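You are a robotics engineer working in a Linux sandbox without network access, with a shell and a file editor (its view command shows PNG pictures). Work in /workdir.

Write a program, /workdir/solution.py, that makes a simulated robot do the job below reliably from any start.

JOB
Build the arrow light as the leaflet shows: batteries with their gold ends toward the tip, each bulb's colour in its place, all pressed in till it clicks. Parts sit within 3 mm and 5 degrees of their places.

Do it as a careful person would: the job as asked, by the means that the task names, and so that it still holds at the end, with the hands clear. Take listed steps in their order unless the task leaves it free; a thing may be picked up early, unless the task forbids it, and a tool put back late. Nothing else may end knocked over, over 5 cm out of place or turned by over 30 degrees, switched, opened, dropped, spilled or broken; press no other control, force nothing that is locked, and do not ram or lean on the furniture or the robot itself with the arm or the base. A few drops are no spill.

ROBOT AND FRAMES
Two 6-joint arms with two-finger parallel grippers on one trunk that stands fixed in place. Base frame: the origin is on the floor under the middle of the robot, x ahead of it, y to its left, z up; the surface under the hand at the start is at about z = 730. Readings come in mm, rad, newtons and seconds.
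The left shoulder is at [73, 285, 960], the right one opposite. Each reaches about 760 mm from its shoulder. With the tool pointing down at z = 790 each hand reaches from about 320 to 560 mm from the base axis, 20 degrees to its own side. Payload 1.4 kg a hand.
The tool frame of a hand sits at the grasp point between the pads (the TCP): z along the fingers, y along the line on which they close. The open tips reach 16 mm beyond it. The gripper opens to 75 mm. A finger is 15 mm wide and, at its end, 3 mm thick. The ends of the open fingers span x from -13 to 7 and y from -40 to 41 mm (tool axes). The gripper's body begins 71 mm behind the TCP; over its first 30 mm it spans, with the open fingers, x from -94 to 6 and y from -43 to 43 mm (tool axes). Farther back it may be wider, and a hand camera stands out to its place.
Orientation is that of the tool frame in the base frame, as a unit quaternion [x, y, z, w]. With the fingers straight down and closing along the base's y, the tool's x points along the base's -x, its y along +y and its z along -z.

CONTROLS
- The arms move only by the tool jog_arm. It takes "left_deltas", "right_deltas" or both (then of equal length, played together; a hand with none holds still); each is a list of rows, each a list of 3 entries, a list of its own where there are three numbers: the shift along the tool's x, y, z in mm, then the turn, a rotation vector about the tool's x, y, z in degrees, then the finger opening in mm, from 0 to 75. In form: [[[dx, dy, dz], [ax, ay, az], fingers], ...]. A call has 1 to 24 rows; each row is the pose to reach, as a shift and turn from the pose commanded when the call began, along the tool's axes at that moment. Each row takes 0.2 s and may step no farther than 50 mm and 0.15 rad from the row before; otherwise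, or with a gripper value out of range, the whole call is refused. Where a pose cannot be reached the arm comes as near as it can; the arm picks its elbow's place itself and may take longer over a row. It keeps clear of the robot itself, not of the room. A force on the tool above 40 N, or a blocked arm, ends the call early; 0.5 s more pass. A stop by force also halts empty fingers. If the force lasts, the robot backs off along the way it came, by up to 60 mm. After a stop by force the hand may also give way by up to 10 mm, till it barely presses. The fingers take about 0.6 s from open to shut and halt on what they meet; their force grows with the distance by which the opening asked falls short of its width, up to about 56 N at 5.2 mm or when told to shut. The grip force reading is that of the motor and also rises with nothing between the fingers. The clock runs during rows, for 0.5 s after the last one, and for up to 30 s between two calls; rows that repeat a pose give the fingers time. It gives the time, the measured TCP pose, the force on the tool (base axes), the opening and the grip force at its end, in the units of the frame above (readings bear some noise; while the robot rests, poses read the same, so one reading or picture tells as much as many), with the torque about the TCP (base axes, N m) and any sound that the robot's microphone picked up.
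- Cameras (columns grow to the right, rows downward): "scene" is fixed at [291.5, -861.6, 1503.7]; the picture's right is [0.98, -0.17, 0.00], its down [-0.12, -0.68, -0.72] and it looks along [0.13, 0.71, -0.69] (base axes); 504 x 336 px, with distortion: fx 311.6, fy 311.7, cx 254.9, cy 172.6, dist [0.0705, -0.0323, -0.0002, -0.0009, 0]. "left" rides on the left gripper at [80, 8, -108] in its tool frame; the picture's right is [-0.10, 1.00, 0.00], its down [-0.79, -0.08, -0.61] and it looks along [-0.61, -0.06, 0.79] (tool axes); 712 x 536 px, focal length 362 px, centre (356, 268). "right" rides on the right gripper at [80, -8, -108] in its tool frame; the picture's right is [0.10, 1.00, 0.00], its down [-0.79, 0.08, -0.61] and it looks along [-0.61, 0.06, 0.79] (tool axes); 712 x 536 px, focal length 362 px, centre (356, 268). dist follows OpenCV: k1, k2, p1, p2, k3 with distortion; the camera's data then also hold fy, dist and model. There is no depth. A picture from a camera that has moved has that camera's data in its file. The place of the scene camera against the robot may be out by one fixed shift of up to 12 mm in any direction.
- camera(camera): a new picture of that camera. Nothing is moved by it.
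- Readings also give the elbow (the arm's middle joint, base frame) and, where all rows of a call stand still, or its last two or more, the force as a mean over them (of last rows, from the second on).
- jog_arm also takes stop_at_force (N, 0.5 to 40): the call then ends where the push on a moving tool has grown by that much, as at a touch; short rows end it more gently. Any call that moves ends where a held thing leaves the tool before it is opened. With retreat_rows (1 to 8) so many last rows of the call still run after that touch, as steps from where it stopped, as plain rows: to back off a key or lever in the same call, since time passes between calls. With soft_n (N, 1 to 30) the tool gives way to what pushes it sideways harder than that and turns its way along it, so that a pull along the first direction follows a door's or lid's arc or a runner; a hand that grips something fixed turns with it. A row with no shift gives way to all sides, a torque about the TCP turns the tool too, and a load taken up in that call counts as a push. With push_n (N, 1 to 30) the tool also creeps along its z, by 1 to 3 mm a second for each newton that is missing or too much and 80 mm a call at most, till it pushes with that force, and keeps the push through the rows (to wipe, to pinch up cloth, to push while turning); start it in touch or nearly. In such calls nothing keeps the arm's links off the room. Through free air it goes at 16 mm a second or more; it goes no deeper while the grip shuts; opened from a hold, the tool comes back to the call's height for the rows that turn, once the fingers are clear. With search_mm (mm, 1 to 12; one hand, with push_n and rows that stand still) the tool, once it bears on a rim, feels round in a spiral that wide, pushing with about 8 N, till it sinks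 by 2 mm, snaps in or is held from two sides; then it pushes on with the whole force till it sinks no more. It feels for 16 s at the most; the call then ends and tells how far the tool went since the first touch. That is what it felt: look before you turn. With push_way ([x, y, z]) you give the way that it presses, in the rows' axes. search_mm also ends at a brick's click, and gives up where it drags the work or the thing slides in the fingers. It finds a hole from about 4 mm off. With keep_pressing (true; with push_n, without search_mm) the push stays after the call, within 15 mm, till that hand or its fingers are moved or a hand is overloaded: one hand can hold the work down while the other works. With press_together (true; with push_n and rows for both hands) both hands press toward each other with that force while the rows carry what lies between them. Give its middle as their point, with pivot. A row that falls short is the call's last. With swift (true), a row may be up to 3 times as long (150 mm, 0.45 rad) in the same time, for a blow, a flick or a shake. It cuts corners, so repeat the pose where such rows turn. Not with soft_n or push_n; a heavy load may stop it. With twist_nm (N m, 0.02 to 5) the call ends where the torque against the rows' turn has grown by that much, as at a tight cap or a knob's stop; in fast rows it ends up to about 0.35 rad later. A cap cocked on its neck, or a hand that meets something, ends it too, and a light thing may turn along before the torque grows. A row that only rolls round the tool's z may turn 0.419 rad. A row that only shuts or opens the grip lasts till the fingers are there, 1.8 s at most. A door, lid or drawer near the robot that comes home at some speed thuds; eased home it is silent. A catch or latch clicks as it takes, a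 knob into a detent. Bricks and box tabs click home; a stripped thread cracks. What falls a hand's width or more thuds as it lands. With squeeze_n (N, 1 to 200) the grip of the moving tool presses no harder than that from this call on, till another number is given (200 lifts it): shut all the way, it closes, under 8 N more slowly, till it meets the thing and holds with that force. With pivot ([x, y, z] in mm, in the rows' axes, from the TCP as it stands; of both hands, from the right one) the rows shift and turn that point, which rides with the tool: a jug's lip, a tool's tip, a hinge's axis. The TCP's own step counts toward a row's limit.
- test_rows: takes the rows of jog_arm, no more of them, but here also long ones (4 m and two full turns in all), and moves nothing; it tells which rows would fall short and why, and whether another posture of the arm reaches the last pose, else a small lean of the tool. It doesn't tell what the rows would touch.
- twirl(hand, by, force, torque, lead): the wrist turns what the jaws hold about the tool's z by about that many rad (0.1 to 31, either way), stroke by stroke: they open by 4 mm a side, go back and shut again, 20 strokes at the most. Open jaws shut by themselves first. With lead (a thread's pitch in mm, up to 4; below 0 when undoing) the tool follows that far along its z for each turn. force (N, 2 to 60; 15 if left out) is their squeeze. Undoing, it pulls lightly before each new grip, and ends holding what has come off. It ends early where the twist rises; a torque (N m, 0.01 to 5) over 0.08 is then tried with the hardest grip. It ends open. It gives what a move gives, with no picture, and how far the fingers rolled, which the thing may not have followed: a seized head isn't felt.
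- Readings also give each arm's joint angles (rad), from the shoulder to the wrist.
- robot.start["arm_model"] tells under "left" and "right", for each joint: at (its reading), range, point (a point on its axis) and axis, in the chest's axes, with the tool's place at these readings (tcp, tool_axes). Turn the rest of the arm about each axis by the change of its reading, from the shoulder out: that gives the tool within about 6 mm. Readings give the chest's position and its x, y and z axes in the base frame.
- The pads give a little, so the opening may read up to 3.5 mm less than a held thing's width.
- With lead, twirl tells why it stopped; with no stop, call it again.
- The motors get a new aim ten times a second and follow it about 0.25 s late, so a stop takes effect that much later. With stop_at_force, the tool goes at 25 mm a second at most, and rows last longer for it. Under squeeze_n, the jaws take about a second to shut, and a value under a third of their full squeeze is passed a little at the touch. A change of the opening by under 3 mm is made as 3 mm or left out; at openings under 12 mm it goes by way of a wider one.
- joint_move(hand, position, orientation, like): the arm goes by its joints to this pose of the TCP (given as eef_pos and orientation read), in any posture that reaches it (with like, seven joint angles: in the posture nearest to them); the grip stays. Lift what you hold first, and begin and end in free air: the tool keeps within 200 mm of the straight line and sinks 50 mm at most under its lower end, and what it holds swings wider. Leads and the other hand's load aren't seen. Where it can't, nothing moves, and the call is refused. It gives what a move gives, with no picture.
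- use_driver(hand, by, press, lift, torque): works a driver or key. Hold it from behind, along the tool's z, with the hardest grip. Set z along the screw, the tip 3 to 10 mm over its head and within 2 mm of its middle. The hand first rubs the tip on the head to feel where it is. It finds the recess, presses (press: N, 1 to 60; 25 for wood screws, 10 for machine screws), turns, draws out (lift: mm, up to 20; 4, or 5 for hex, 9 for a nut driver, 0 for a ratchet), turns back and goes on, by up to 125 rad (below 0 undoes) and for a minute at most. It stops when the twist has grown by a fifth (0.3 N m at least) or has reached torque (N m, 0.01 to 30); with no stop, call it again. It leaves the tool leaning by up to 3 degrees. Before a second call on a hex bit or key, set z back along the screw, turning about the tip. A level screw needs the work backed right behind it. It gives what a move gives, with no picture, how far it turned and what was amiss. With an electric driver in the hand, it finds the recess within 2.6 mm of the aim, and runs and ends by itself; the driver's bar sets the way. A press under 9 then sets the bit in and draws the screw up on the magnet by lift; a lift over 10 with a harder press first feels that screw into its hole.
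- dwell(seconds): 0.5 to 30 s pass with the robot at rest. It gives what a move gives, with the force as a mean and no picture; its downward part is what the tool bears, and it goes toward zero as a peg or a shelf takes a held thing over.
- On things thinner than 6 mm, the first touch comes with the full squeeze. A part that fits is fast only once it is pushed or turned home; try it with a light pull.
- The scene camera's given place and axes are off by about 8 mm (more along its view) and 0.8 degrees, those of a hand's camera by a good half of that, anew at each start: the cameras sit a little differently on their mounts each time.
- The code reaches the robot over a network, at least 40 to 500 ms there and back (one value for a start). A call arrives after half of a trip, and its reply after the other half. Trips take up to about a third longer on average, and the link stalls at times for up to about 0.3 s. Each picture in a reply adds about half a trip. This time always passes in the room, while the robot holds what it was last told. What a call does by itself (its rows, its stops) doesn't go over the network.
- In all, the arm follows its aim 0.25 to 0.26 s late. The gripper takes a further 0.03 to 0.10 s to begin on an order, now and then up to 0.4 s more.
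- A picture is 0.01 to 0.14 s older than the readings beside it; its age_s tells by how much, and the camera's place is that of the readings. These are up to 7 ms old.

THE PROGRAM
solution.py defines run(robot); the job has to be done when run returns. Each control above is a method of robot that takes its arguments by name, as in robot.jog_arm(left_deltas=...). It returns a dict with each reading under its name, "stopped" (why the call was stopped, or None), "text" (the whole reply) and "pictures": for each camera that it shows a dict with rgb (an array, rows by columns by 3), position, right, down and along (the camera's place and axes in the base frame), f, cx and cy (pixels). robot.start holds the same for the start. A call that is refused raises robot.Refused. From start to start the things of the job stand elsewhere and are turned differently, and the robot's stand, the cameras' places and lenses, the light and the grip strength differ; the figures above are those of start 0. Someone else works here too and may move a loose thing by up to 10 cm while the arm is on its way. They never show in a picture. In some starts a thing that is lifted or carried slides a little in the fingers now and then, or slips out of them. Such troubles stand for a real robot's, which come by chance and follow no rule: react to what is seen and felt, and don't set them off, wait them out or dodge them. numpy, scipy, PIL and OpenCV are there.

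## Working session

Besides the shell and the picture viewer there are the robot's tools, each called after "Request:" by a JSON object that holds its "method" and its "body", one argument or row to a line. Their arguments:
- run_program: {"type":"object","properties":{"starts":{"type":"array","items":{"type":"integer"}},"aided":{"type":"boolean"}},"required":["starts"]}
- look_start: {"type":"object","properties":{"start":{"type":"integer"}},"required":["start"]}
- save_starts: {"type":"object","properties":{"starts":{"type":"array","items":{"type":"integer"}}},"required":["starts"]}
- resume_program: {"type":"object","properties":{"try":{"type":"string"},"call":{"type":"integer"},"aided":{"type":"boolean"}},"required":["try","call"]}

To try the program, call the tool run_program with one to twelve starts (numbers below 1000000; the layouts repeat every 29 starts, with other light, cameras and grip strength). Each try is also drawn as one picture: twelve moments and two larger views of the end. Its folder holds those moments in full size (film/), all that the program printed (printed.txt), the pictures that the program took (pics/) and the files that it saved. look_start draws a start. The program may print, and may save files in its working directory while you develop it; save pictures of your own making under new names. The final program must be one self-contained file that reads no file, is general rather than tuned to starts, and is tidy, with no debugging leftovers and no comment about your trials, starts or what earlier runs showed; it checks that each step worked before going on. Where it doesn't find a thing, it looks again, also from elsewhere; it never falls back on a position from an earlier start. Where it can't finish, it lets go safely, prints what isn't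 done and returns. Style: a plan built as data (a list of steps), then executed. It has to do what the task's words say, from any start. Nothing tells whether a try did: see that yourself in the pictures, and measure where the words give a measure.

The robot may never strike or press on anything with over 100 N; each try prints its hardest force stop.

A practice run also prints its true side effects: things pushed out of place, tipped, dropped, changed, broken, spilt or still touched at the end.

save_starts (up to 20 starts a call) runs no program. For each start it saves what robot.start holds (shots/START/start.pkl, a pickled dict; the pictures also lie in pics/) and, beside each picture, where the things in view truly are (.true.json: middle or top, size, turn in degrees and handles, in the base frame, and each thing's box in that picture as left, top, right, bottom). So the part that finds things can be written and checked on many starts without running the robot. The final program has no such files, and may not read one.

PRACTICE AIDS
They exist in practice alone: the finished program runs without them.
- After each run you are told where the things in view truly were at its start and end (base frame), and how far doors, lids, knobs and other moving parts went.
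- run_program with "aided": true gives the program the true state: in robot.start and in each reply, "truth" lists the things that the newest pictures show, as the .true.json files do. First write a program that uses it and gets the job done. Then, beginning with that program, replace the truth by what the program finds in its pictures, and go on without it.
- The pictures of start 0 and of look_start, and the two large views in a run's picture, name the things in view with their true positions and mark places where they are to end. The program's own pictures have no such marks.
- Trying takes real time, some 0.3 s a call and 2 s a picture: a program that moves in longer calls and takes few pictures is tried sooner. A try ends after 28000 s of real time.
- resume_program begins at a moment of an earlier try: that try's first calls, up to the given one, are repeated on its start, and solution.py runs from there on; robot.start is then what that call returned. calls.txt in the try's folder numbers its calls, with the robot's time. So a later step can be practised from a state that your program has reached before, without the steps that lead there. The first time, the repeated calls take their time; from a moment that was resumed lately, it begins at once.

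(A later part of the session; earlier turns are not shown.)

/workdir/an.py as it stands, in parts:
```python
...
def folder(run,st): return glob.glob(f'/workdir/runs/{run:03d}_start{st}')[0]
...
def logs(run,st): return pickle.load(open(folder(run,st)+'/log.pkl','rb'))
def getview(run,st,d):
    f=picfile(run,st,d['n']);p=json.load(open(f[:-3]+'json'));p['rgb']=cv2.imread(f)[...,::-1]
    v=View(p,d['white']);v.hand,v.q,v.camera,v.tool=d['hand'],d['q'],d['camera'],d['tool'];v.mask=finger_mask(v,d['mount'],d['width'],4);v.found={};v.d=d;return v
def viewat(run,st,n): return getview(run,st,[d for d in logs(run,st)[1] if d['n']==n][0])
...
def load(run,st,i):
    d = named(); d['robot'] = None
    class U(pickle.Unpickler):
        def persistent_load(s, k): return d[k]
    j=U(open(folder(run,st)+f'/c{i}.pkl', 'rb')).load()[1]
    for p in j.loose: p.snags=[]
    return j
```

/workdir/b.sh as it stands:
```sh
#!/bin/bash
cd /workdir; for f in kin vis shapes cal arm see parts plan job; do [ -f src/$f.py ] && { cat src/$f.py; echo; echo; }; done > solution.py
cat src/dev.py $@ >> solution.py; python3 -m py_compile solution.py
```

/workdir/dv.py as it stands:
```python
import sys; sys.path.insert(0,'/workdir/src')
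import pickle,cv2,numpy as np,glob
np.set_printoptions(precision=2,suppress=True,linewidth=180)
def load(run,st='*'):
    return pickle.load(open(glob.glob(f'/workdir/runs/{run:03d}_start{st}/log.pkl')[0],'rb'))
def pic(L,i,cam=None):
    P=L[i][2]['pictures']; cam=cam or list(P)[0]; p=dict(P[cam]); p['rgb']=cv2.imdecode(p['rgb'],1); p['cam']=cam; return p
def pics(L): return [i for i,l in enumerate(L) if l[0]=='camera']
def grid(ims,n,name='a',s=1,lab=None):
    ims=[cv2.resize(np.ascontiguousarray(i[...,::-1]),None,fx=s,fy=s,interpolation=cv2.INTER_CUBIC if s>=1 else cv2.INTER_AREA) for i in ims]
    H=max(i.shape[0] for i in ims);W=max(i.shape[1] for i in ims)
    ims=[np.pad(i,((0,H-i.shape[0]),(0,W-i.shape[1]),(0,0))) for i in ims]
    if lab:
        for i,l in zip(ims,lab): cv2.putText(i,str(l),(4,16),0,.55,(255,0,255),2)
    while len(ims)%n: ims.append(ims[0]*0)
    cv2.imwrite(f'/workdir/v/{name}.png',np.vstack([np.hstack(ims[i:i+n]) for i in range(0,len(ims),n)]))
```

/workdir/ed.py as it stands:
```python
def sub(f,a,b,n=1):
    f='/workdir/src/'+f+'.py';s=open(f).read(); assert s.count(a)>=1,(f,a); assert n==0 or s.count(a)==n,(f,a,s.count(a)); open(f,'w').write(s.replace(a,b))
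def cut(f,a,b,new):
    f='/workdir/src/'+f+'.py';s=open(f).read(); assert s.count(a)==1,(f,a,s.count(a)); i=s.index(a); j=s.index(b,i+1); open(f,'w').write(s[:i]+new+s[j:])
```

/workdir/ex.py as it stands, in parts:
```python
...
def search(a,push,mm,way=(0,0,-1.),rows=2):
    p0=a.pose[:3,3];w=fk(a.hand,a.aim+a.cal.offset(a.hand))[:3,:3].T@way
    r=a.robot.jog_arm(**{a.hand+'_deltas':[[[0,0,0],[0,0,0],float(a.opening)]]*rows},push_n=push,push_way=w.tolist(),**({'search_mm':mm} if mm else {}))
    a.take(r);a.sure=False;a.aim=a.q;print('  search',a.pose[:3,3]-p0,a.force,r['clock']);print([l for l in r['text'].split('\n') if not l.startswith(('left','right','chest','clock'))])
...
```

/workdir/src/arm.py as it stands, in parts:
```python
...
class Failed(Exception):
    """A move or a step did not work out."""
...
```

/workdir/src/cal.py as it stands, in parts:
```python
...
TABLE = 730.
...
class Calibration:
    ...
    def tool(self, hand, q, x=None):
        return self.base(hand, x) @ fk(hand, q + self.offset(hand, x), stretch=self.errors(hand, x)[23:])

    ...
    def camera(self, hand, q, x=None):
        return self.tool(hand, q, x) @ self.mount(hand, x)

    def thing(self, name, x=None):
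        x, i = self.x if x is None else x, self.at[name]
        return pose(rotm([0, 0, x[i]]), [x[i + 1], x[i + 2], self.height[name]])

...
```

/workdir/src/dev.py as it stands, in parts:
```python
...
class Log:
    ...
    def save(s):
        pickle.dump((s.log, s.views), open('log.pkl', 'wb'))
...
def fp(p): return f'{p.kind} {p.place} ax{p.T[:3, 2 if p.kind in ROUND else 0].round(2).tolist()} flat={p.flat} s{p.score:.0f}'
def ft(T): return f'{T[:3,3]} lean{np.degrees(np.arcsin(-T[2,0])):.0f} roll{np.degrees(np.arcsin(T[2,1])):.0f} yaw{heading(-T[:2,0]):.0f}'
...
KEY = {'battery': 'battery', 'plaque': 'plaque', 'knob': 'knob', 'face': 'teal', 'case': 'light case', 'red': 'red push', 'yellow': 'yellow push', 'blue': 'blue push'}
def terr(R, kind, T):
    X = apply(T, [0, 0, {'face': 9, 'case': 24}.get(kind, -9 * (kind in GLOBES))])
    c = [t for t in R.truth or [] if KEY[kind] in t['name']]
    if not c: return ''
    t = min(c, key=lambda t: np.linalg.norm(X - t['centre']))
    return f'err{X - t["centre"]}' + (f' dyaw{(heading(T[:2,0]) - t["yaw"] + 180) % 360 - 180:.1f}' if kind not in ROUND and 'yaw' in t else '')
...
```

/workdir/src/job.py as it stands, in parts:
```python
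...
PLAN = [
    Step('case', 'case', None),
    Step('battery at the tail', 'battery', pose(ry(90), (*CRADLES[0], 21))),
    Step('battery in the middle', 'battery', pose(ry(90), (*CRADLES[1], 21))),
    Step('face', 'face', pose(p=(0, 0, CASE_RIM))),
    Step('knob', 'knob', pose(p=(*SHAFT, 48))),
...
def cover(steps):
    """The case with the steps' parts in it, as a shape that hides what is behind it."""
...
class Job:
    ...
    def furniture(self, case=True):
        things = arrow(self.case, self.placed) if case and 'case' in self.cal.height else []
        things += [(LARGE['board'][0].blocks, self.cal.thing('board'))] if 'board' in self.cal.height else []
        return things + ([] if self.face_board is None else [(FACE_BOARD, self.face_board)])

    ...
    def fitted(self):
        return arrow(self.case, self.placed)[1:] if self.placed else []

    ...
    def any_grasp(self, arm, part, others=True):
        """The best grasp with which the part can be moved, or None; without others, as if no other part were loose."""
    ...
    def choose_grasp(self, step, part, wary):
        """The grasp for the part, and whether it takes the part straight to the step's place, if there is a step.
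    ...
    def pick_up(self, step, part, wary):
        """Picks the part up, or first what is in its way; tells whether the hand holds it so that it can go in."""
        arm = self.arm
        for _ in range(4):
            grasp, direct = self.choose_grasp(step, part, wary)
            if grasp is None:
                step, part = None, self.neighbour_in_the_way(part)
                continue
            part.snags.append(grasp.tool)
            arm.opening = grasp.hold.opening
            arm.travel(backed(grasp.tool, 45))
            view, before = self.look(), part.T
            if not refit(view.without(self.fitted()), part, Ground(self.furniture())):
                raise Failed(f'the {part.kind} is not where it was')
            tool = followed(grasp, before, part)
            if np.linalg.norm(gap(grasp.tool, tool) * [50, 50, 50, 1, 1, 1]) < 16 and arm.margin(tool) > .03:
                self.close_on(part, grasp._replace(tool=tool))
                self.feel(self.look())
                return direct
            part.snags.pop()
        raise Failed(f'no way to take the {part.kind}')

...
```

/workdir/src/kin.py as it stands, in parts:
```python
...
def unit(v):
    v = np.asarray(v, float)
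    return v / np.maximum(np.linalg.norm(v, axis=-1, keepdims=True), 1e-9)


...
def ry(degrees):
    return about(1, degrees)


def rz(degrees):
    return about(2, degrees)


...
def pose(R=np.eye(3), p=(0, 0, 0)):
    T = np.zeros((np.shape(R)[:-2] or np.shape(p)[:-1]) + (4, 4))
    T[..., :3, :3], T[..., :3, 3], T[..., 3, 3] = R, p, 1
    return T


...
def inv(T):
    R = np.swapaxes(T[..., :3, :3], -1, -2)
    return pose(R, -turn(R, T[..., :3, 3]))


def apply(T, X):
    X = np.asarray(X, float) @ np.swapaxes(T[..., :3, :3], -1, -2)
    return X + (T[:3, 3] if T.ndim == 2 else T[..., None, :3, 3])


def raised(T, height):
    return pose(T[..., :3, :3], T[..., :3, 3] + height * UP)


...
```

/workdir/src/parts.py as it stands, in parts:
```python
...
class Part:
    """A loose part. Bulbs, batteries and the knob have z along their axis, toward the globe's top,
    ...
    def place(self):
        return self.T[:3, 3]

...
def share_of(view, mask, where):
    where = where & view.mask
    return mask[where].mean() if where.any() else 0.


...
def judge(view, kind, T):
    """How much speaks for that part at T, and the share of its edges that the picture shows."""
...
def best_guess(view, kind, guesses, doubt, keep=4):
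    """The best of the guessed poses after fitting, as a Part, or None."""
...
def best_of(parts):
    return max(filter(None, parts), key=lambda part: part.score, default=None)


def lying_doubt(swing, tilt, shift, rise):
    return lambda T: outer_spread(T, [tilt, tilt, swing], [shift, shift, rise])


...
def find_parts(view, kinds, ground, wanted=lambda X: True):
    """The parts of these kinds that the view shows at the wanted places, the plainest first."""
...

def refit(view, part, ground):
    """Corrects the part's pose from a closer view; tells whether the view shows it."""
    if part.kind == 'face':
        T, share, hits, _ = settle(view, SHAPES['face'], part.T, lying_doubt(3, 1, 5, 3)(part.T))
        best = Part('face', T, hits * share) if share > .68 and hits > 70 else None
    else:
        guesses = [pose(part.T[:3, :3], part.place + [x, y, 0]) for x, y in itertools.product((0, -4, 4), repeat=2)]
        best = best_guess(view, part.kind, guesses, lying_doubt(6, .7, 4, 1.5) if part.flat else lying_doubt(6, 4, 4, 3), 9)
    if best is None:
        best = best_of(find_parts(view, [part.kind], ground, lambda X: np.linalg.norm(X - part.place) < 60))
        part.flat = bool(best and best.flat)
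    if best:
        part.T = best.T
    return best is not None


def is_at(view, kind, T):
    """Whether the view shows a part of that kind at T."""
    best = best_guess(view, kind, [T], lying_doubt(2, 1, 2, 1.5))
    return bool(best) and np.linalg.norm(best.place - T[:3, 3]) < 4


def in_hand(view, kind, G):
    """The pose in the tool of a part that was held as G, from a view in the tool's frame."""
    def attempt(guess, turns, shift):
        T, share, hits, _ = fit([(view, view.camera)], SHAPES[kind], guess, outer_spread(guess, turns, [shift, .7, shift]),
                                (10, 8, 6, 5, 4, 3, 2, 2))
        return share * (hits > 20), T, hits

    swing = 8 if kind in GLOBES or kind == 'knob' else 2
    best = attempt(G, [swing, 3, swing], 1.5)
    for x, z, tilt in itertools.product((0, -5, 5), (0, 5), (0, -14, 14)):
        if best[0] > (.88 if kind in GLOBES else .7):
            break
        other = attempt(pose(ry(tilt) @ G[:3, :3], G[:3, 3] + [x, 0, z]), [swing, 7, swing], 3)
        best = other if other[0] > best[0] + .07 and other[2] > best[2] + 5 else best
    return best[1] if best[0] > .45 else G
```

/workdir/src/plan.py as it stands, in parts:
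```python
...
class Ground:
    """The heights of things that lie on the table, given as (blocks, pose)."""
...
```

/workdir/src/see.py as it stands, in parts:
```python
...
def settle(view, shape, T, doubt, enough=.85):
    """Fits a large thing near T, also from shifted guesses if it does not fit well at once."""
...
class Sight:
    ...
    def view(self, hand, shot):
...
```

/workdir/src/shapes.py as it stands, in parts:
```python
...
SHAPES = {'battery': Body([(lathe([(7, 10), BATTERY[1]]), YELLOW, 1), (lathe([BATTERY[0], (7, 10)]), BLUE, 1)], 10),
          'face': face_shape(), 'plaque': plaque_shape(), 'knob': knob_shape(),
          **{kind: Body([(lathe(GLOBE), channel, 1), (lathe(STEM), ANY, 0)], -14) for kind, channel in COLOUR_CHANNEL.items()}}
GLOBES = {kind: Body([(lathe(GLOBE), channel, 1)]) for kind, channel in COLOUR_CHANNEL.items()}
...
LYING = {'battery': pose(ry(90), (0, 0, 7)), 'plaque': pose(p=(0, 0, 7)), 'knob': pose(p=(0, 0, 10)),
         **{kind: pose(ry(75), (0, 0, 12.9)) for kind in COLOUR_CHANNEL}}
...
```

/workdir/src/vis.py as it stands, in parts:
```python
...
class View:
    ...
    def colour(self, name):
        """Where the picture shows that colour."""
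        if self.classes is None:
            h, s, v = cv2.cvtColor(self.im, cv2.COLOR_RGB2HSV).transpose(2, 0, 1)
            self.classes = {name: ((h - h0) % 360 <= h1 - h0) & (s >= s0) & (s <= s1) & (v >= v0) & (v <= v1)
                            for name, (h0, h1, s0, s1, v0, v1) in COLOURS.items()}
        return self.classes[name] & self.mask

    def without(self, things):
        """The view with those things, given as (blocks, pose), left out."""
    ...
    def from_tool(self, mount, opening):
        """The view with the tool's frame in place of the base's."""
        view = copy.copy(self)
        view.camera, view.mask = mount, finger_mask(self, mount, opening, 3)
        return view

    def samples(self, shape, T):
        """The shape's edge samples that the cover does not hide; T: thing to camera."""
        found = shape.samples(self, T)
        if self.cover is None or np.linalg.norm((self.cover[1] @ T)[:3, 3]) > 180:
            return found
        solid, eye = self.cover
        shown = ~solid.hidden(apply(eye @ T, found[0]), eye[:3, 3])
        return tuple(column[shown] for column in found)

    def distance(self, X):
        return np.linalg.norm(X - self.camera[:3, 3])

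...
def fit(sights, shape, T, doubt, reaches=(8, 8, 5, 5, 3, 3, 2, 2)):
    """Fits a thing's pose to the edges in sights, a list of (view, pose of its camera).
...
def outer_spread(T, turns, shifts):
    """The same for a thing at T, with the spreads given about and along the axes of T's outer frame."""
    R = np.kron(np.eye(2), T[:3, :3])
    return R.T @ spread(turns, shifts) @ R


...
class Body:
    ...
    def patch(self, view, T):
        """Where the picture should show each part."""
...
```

View /workdir/v/a.png

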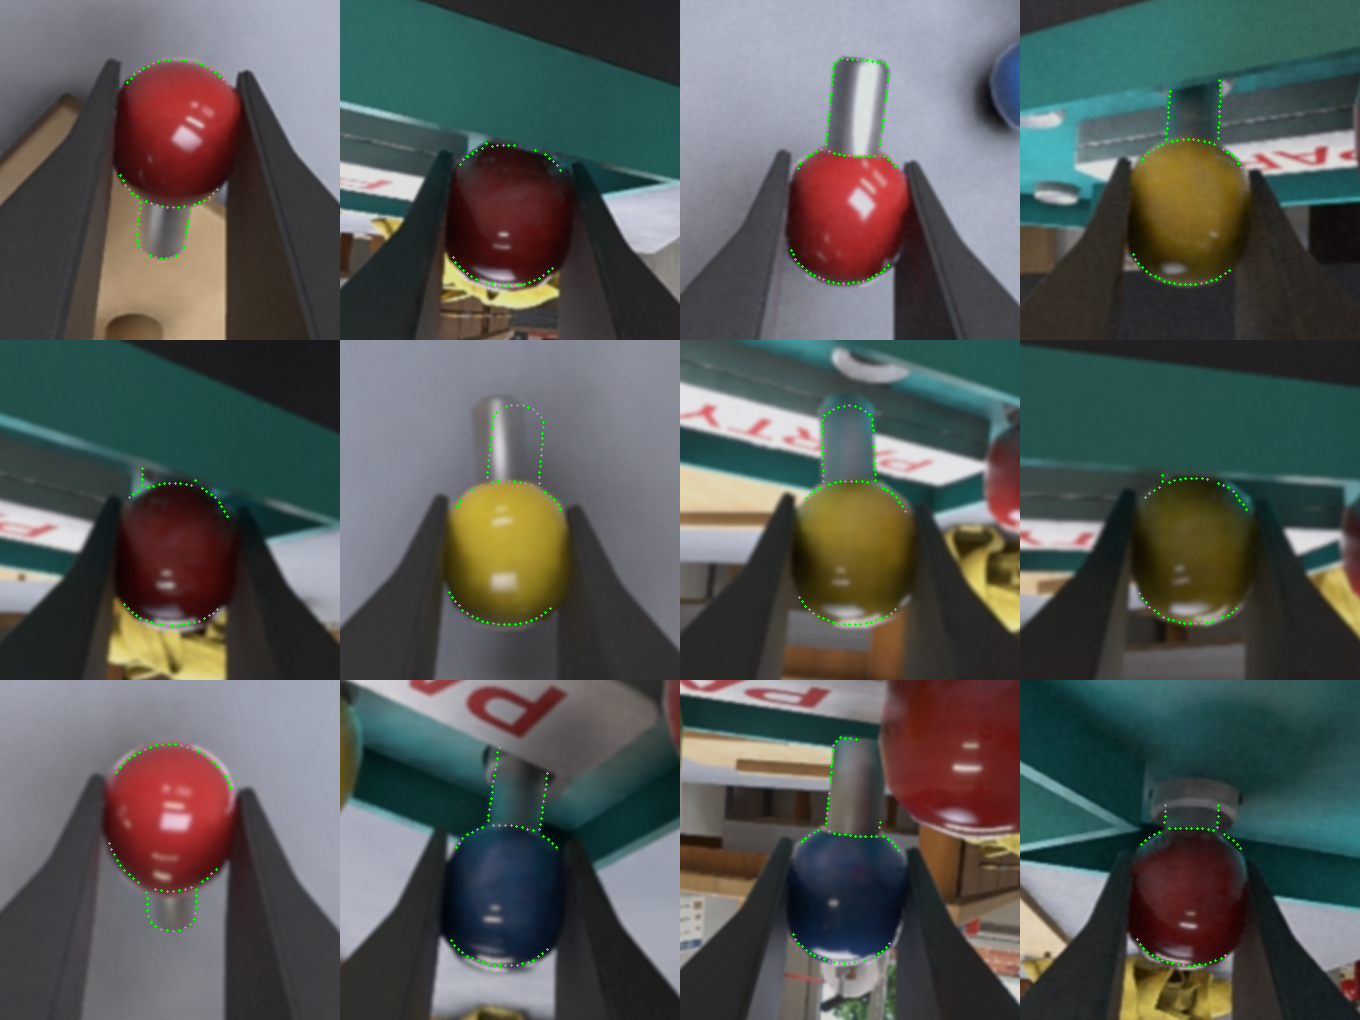

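```bash
cd /workdir; cat > t45.py <<'E'
exec(open('an.py').read())
import time,re
from multiprocessing import Pool
cv2.setNumThreads(1)
def terr2(truth,kind,T):
    X=apply(T,[0,0,{'face':9,'case':24}.get(kind,-9*(kind in GLOBES))]);c=[t['centre'] for t in truth or [] if KEY[kind] in t['name']]
    return min((X-t for t in np.array(c)),key=np.linalg.norm) if c else np.full(3,np.nan)
def make(depth,tilt0,enough):
  def in_hand(view, kind, G):
    def attempt(guess, tilt, shift):
        sight=unit(guess[:3,3]-view.camera[:3,3])@guess[:3,:3]
        doubt=outer_spread(guess, [8,tilt,8], [shift, .7, shift]);doubt[3:,3:]+=np.outer(sight,sight)/depth**2
        T, share, hits, _ = fit([(view, view.camera)], SHAPES[kind], guess, doubt, (10, 8, 6, 5, 4, 3, 2, 2))
        return share * (hits > 20), T, hits
    best = attempt(G, tilt0, 1.5)
    tip=apply(view.cover[1]@inv(view.camera)@G,[[0,0,-26]])
    hidden=view.cover[0].hidden(tip,view.cover[1][:3,3])[0]
    for x, z, tilt in itertools.product((0, -5, 5), (0, 5), (0, -14, 14)):
        if best[0] > enough or hidden: break
        other = attempt(pose(ry(tilt) @ G[:3, :3], G[:3, 3] + [x, 0, z]), 7, 3)
        best = other if other[0] > best[0] + .1 and other[2] > best[2] + 5 else best
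    return best[1] if best[0] > .45 else G
  return in_hand
VAR=[(99,3,.7),(.6,3,.7),(.35,3,.7),(.35,1.5,.7),(.2,1.5,.7),(.35,.7,.7),(.35,1.5,.8)]
def one(st):
    L=open(folder(31,st)+'/trace.txt').read().split('\n');starts=[int(l.split()[0]) for l in L if '========' in l];out=[]
    old={int(l.split()[0]):[float(x) for x in re.search(r'err\[(.*?)\]',l)[1].split()] for l in L if ' feel ' in l and 'err[' in l}
    grabs=[int(l.split()[0]) for l in L if ' close_on width' in l]
    last=-1;Gs=None
    for d in logs(31,st)[1]:
        if d['n'] in old and d['held'] and d['held'][0] in GLOBES:
            i=np.searchsorted(starts,d['n']-.5)-1
            v=getview(31,st,d);v.cover=cover(PLAN[1:i]),inv(d['things']['case'])@v.camera;kind,G=d['held'];w=v.from_tool(d['mount'],d['width'])
            if any(last<g<=d['n'] for g in grabs): Gs=[G]*len(VAR)
            last=d['n'];Gs=[make(*p)(w,kind,g) for p,g in zip(VAR,Gs)]
            if 'case' in d['found'] and np.linalg.norm((v.tool-d['things']['case'])[:2,3])<130 and (v.tool@G)[2,2]>.9:
                ec=terr2(d['truth'],'case',d['things']['case'])*[1,1,0];s=unit((v.tool@G)[:3,3]-v.camera[:3,3])
                out.append([st,d['n'],(old[d['n']]-ec)@s]+[(terr2(d['truth'],kind,v.tool@g)-ec)@s for g in Gs])
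    return out
if __name__=='__main__':
    A=np.array(sum(Pool(2).map(one,(0,6,7,10,14,17,23),1),[]));A=A[np.abs(A[:,2])<30];np.save('ih.npy',A);print(len(A))
    for k,p in enumerate(['old']+VAR): print(p,'mean',np.nanmean(A[:,2+k]).round(2),np.nanpercentile(np.abs(A[:,2+k]),[50,75,90,97,100]).round(2).tolist())
E
time python3 t45.py
```

```text
249
old mean 1.02 [1.47, 2.16, 3.87, 7.94, 12.11]
(99, 3, 0.7) mean 0.69 [1.27, 1.83, 2.74, 5.06, 7.69]
(0.6, 3, 0.7) mean 2.84 [1.59, 2.43, 6.41, 28.19, 36.75]
(0.35, 3, 0.7) mean 3.5 [1.89, 3.18, 9.31, 18.76, 25.58]
(0.35, 1.5, 0.7) mean 4.66 [2.09, 5.95, 13.94, 23.75, 27.44]
(0.2, 1.5, 0.7) mean 4.75 [2.09, 4.14, 16.96, 35.49, 42.02]
(0.35, 0.7, 0.7) mean 2.08 [1.74, 2.8, 4.38, 6.96, 10.62]
(0.35, 1.5, 0.8) mean 4.75 [2.24, 5.95, 13.94, 23.75, 27.44]
real	3m54.521s
user	5m22.992s
sys	0m1.494s
```

```bash
cd /workdir; sed -i 's/^VAR=.*/VAR=[(99,1.5,.7),(99,.7,.7),(.9,.7,.7),(99,.35,.7),(.7,.35,.7)]/' t45.py; time python3 t45.py
```

```text
249
old mean 1.02 [1.47, 2.16, 3.87, 7.94, 12.11]
(99, 1.5, 0.7) mean 0.47 [1.3, 1.81, 2.58, 3.39, 8.72]
(99, 0.7, 0.7) mean 0.6 [1.11, 1.66, 2.18, 3.02, 10.33]
(0.9, 0.7, 0.7) mean 1.05 [1.31, 1.93, 2.75, 4.09, 6.76]
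(99, 0.35, 0.7) mean 0.54 [1.16, 1.76, 2.32, 4.52, 7.66]
(0.7, 0.35, 0.7) mean 4.25 [1.82, 3.63, 18.24, 20.17, 22.65]
real	2m7.337s
user	2m53.085s
sys	0m1.593s
```

```bash
cd /workdir; cat > e43.py <<'E'
exec(open('ed.py').read())
cut('parts',"    swing = 8 if kind in GLOBES or kind == 'knob' else 2","    return best[1] if","""    swing = 8 if kind in GLOBES or kind == 'knob' else 2
    best = attempt(G, [swing, .8 if kind in GLOBES else 3, swing], 1.5)
    stem_hidden = kind in GLOBES and view.hides(inv(view.camera) @ G, [(0, 0, -26)]).all()
    for x, z, tilt in itertools.product((0, -5, 5), (0, 5), (0, -14, 14)):
        if best[0] > .7 or stem_hidden:
            break
        other = attempt(pose(ry(tilt) @ G[:3, :3], G[:3, 3] + [x, 0, z]), [swing, 7, swing], 3)
        best = other if other[0] > best[0] + .1 and other[2] > best[2] + 5 else best
""")
cut('vis','    def samples(self, shape, T):','    def distance(self, X):','''    def hides(self, T, P):
        """Which points of a thing the cover hides; T: thing to camera."""
        if self.cover is None or np.linalg.norm((self.cover[1] @ T)[:3, 3]) > 180:
            return np.zeros(len(P), bool)
        solid, eye = self.cover
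        return solid.hidden(apply(eye @ T, P), eye[:3, 3])

    def samples(self, shape, T):
        found = shape.samples(self, T)
        shown = ~self.hides(T, found[0])
        return tuple(column[shown] for column in found)

''')
E
python3 e43.py; ./b.sh; cat > t46.py <<'E'
exec(open('an.py').read())
import time
from multiprocessing import Pool
cv2.setNumThreads(1)
def one(st):
    j=load(31,st,1);out=[];g=Ground(j.furniture(False))
    for d in logs(31,st)[1][::7][:14]+[d for d in logs(31,st)[1] if st==10 and d['n']>900][::3]:
        v=getview(31,st,d)
        for p in find_parts(v,['red','yellow','blue','battery','knob','plaque'],g,lambda X:X[0]>680 and X[1]>-200):
            if p.place[0]>690: out.append(f"{st} {d['n']} {fp(p)} {terr(type('R',(),{'truth':d['truth']}),p.kind,p.T)}")
    return out
if __name__=='__main__':
    for o in Pool(2).map(one,(0,6,7,10,14,17,21,23),1): print(*o,sep='\n')
E
time python3 t46.py; cat > t47.py <<'E'
exec(open('an.py').read())
j=load(31,21,2);j.arm=arm=j.arms['right'];v=viewat(31,21,181)
for p in j.loose:
  if p.kind=='battery':
    p.T=best_of(find_parts(v,['battery'],Ground(j.furniture()))).T
    for k in range(3):
        g,d=j.choose_grasp(PLAN[2],p,True);print(fp(p),d,g and (ft(g.tool),g.hold.point,g.hold.opening,round(g.cost,1)));p.snags.append(g.tool)
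print(apply(inv(j.cal.thing('board')),p.place))
j=load(31,23,11);v=viewat(31,23,717);p=[p for p in j.loose if p.kind=='yellow' and p.place[2]>780][0]
print(refit(v.without(j.fitted()),copy.copy(p),Ground(j.furniture())));v.cover=cover(j.placed),inv(j.case)@v.camera;print(refit(v.without(j.fitted()),p,Ground(j.furniture())),fp(p))
E
python3 t47.py
```

```text
10 910 blue [ 707.14 -164.14  742.82] ax[0.34, 0.9, 0.26] flat=True s9 err[ 2.06 -3.27 -0.51]
10 994 blue [ 705.79 -159.67  742.62] ax[0.46, 0.85, 0.26] flat=True s20 err[-0.35  1.69 -0.7 ]
10 1016 blue [ 703.77 -160.9   742.6 ] ax[0.34, 0.9, 0.26] flat=True s14 err[-1.33 -0.02 -0.75]
10 1047 blue [ 707.86 -157.95  742.7 ] ax[0.49, 0.83, 0.26] flat=True s15 err[ 1.45  3.56 -0.63]
10 1078 blue [ 707.58 -164.35  742.81] ax[0.36, 0.9, 0.26] flat=True s10 err[ 2.36 -3.43 -0.52]
10 1162 blue [ 705.68 -159.69  742.6 ] ax[0.46, 0.85, 0.26] flat=True s19 err[-0.45  1.66 -0.73]
10 1184 blue [ 704.78 -161.46  742.62] ax[0.35, 0.9, 0.26] flat=True s14 err[-0.35 -0.56 -0.72]




battery [ 588.62 -340.43  748.32] ax[-0.13, 0.94, 0.32] flat=False s60 False ('[ 590.73 -355.39  756.11] lean-5 roll0 yaw98', (0, 0, -15), 27, np.float64(10.7))
battery [ 588.62 -340.43  748.32] ax[-0.13, 0.94, 0.32] flat=False s60 False ('[ 590.1  -352.95  756.73] lean20 roll0 yaw-72', (0, 0, -15), 27, np.float64(10.7))
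battery [ 588.62 -340.43  748.32] ax[-0.13, 0.94, 0.32] flat=False s60 False ('[ 587.02 -342.42  759.43] lean5 roll8 yaw-92', (0, 0, 0), 27, np.float64(14.9))
[ 164.34 -127.23   12.77]
False
False yellow [358.99  -8.86 789.57] ax[-0.0, -0.0, 1.0] flat=False s36
real	0m11.343s
user	0m16.937s
sys	0m0.506s
```

```bash
cd /workdir; cat > e44.py <<'E'
exec(open('ed.py').read())
cut('parts','def refit(','def is_at(','''def refit(view, part):
    """The part as a closer view shows it near where it was seen, or None."""
    if part.kind == 'face':
        T, share, hits, _ = settle(view, SHAPES['face'], part.T, lying_doubt(3, 1, 5, 3)(part.T))
        return Part('face', T, hits * share) if share > .68 and hits > 70 else None
    guesses = [pose(part.T[:3, :3], part.place + [x, y, 0]) for x, y in itertools.product((0, -4, 4), repeat=2)]
    if best := best_guess(view, part.kind, guesses, lying_doubt(6, .7, 4, 1.5) if part.flat else lying_doubt(6, 4, 4, 3), 9):
        best.flat = part.flat
    return best


''')
sub('job',"""            if not refit(view.without(self.fitted()), part, Ground(self.furniture())):
                raise Failed(f'the {part.kind} is not where it was')
""","""            seen = refit(view, part) or best_of(find_parts(view.without(self.fitted()), [part.kind], Ground(self.furniture()),
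                                                           lambda X: np.linalg.norm(X - part.place) < 60))
            if seen is None:
                raise Failed(f'the {part.kind} is not where it was')
            part.T, part.flat = seen.T, seen.flat
""")
E
python3 e44.py; ./b.sh; cat > t47.py <<'E'
exec(open('an.py').read())
j=load(31,23,11);v=viewat(31,23,717);p=[p for p in j.loose if p.kind=='yellow' and p.place[2]>780][0]
v.cover=cover(j.placed),inv(j.case)@v.camera;print(fp(refit(v,p)))
j=load(31,10,14);arm=j.arms['right'];j.arm=arm
for a in range(0,360,20):
    p=Part('blue',pose(rz(a),[705,-161,TABLE])@LYING['blue']);g=j.any_grasp(arm,p);print(a,g and (ft(g.tool)[-25:],g.hold.width,round(g.cost)),end='; ')
E
python3 t47.py; time python3 t34.py
```

```text
red 0:714(l51 r0) 15:714(l51 r-5) 30:702(l51 r-5) 45:696(l51 r-5) 60:690(l47 r-13) 75:690(l-20 r33) 90:690(l-20 r33) 105:690(l-20 r33) 120:690(l51 r6) 135:696(l51 r6) 150:696(l51 r6) 165:696(l51 r6) 180:696(l51 r-6)
battery 0:708(l51 r0) 15:708(l51 r-5) 30:708(l51 r-5) 45:708(l47 r-16) 60:702(l47 r-16) 75:690(l47 r-16) 90:690(l51 r0) 105:690(l47 r16) 120:702(l47 r16) 135:708(l47 r16) 150:708(l51 r5) 165:708(l51 r5) 180:708(l51 r0)
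plaque 0:732(l51 r0) 15:732(l51 r-5) 30:726(l51 r-5) 45:714(l51 r-5) 60:684(l51 r-5) 75:636(l51 r-5) 90:606(l51 r5) 105:636(l51 r5) 120:678(l51 r5) 135:708(l51 r5) 150:726(l51 r5) 165:732(l51 r5) 180:732(l51 r0)
6 red [ 710. -457.  741.] 667 ++++++++++++++++++ 0.18
7 battery [665. -86. 737.] 642 ++++++++++++++++++ 0.2
10 yellow [ 633. -577.  741.] 644 ++++++++++++++++++ 0.23
13 red [ 695. -357.  741.] 636 ++++++++++++++++++ 0.27
14 red [ 701. -353.  741.] 635 ++ooo+++++++++++++ 0.37
14 yellow [ 722. -217.  743.] 667 ++++++++++++++++++ 0.21
20 yellow [ 686. -441.  741.] 649 ++++++++++++++++++ 0.26
21 blue [ 732. -430.  741.] 680 ++++++++++++++++++ 0.16
21 yellow [ 651. -129.  743.] 623 ++++++++++++++++++ 0.22
11 battery [ 660. -448.  746.] 618 ++++o++++++++o++++ 0.53
24 battery [ 670. -426.  737.] 623 ++++++++++++++++++ 0.22Traceback (most recent call last):
  File "/workdir/t47.py", line 3, in <module>
    v.cover=cover(j.placed),inv(j.case)@v.camera;print(fp(refit(v,p)))
                                                       ~~^^^^^^^^^^^^
  File "<string>", line 2419, in fp
AttributeError: 'NoneType' object has no attribute 'kind'

real	1m49.707s
user	2m6.885s
sys	0m3.119s
```

```bash
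cd /workdir; cat > t47.py <<'E'
exec(open('an.py').read())
j=load(31,23,11);v=viewat(31,23,717);p=[p for p in j.loose if p.kind=='yellow' and p.place[2]>780][0];print(fp(p),[s.name for s in j.placed])
v.cover=cover(j.placed),inv(v.d['things']['case'])@v.camera
p.T=v.d['things']['case']@raised(PLAN[10].seat,1)
T=fit([(v,v.camera)],GLOBES['yellow'],p.T,lying_doubt(6,.7,4,1.5)(p.T),(7,5,4,3,2,2));print(T[0][:3,3],T[1:3],judge(v,'yellow',T[0]),share_of(v,v.colour('yellow'),GLOBES['yellow'].patch(v,inv(v.camera)@T[0])==1))
print(np.median(cv2.cvtColor(v.im,cv2.COLOR_RGB2HSV)[GLOBES['yellow'].patch(v,inv(v.camera)@T[0])==1],axis=0))
j=load(31,10,14);arm=j.arms['right'];j.arm=arm
for a in range(0,360,20):
    p=Part('blue',pose(rz(a),[705,-161,TABLE])@LYING['blue']);g=j.any_grasp(arm,p);print(a,g and (ft(g.tool)[-25:],g.hold.width,round(g.cost)),end='; ')
E
python3 t47.py
```

```text
yellow [358.99  -8.86 789.57] ax[-0.0, -0.0, 1.0] flat=False s36 ['battery at the tail', 'battery in the middle', 'face', 'knob', 'plaque', 'red bulb at the tail', 'red bulb at the neck', 'red bulb on the wing', 'yellow bulb right of the plaque', 'yellow bulb left of the plaque']
[359.09  -7.79 790.5 ] (0.0, 0) (-99.0, 0.0) 0.7897255902999362
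[ 47.49   0.65 119.34]
0 ('45.53] lean47 roll0 yaw-0', 25.7, 4); 20 ('45.12] lean51 roll0 yaw20', 25.7, 4); 40 ('47.48] lean47 roll7 yaw25', 25.7, 7); 60 ('.04] lean39 roll-15 yaw75', 25.7, 10); 80 ('.44] lean43 roll-14 yaw80', 25.7, 10); 100 ('3.05] lean0 roll28 yaw-95', 25.7, 10); 120 ('8.47] lean51 roll6 yaw-45', 25.7, 8); 140 ('6.92] lean51 roll6 yaw-40', 25.7, 7); 160 ('45.53] lean47 roll0 yaw-5', 25.7, 5); 180 ('45.53] lean47 roll0 yaw-0', 25.7, 4); 200 ('45.12] lean51 roll0 yaw20', 25.7, 4); 220 ('48.12] lean43 roll0 yaw10', 25.7, 6); 240 ('49.82] lean43 roll7 yaw15', 25.7, 8); 260 ('.44] lean43 roll-14 yaw80', 25.7, 10); 280 ('19] lean-5 roll-28 yaw115', 25.7, 10); 300 ('8] lean-28 roll-18 yaw120', 25.7, 8); 320 ('6.92] lean51 roll6 yaw-40', 25.7, 7); 340 ('45.53] lean47 roll0 yaw-5', 25.7, 5); 
```

```bash
cd /workdir; sed -i 's/cover(j.placed)/cover(j.placed[:-1])/' t47.py; python3 t47.py | sed -n 2p; cp -r src src_old7; cat cfg.py
```

```text
[358.84  -7.27 790.75] (np.float64(0.8769230769230769), 57) (np.float64(22.44186027333692), np.float64(0.745259388820568)) 0.789875835721108
last=99
```

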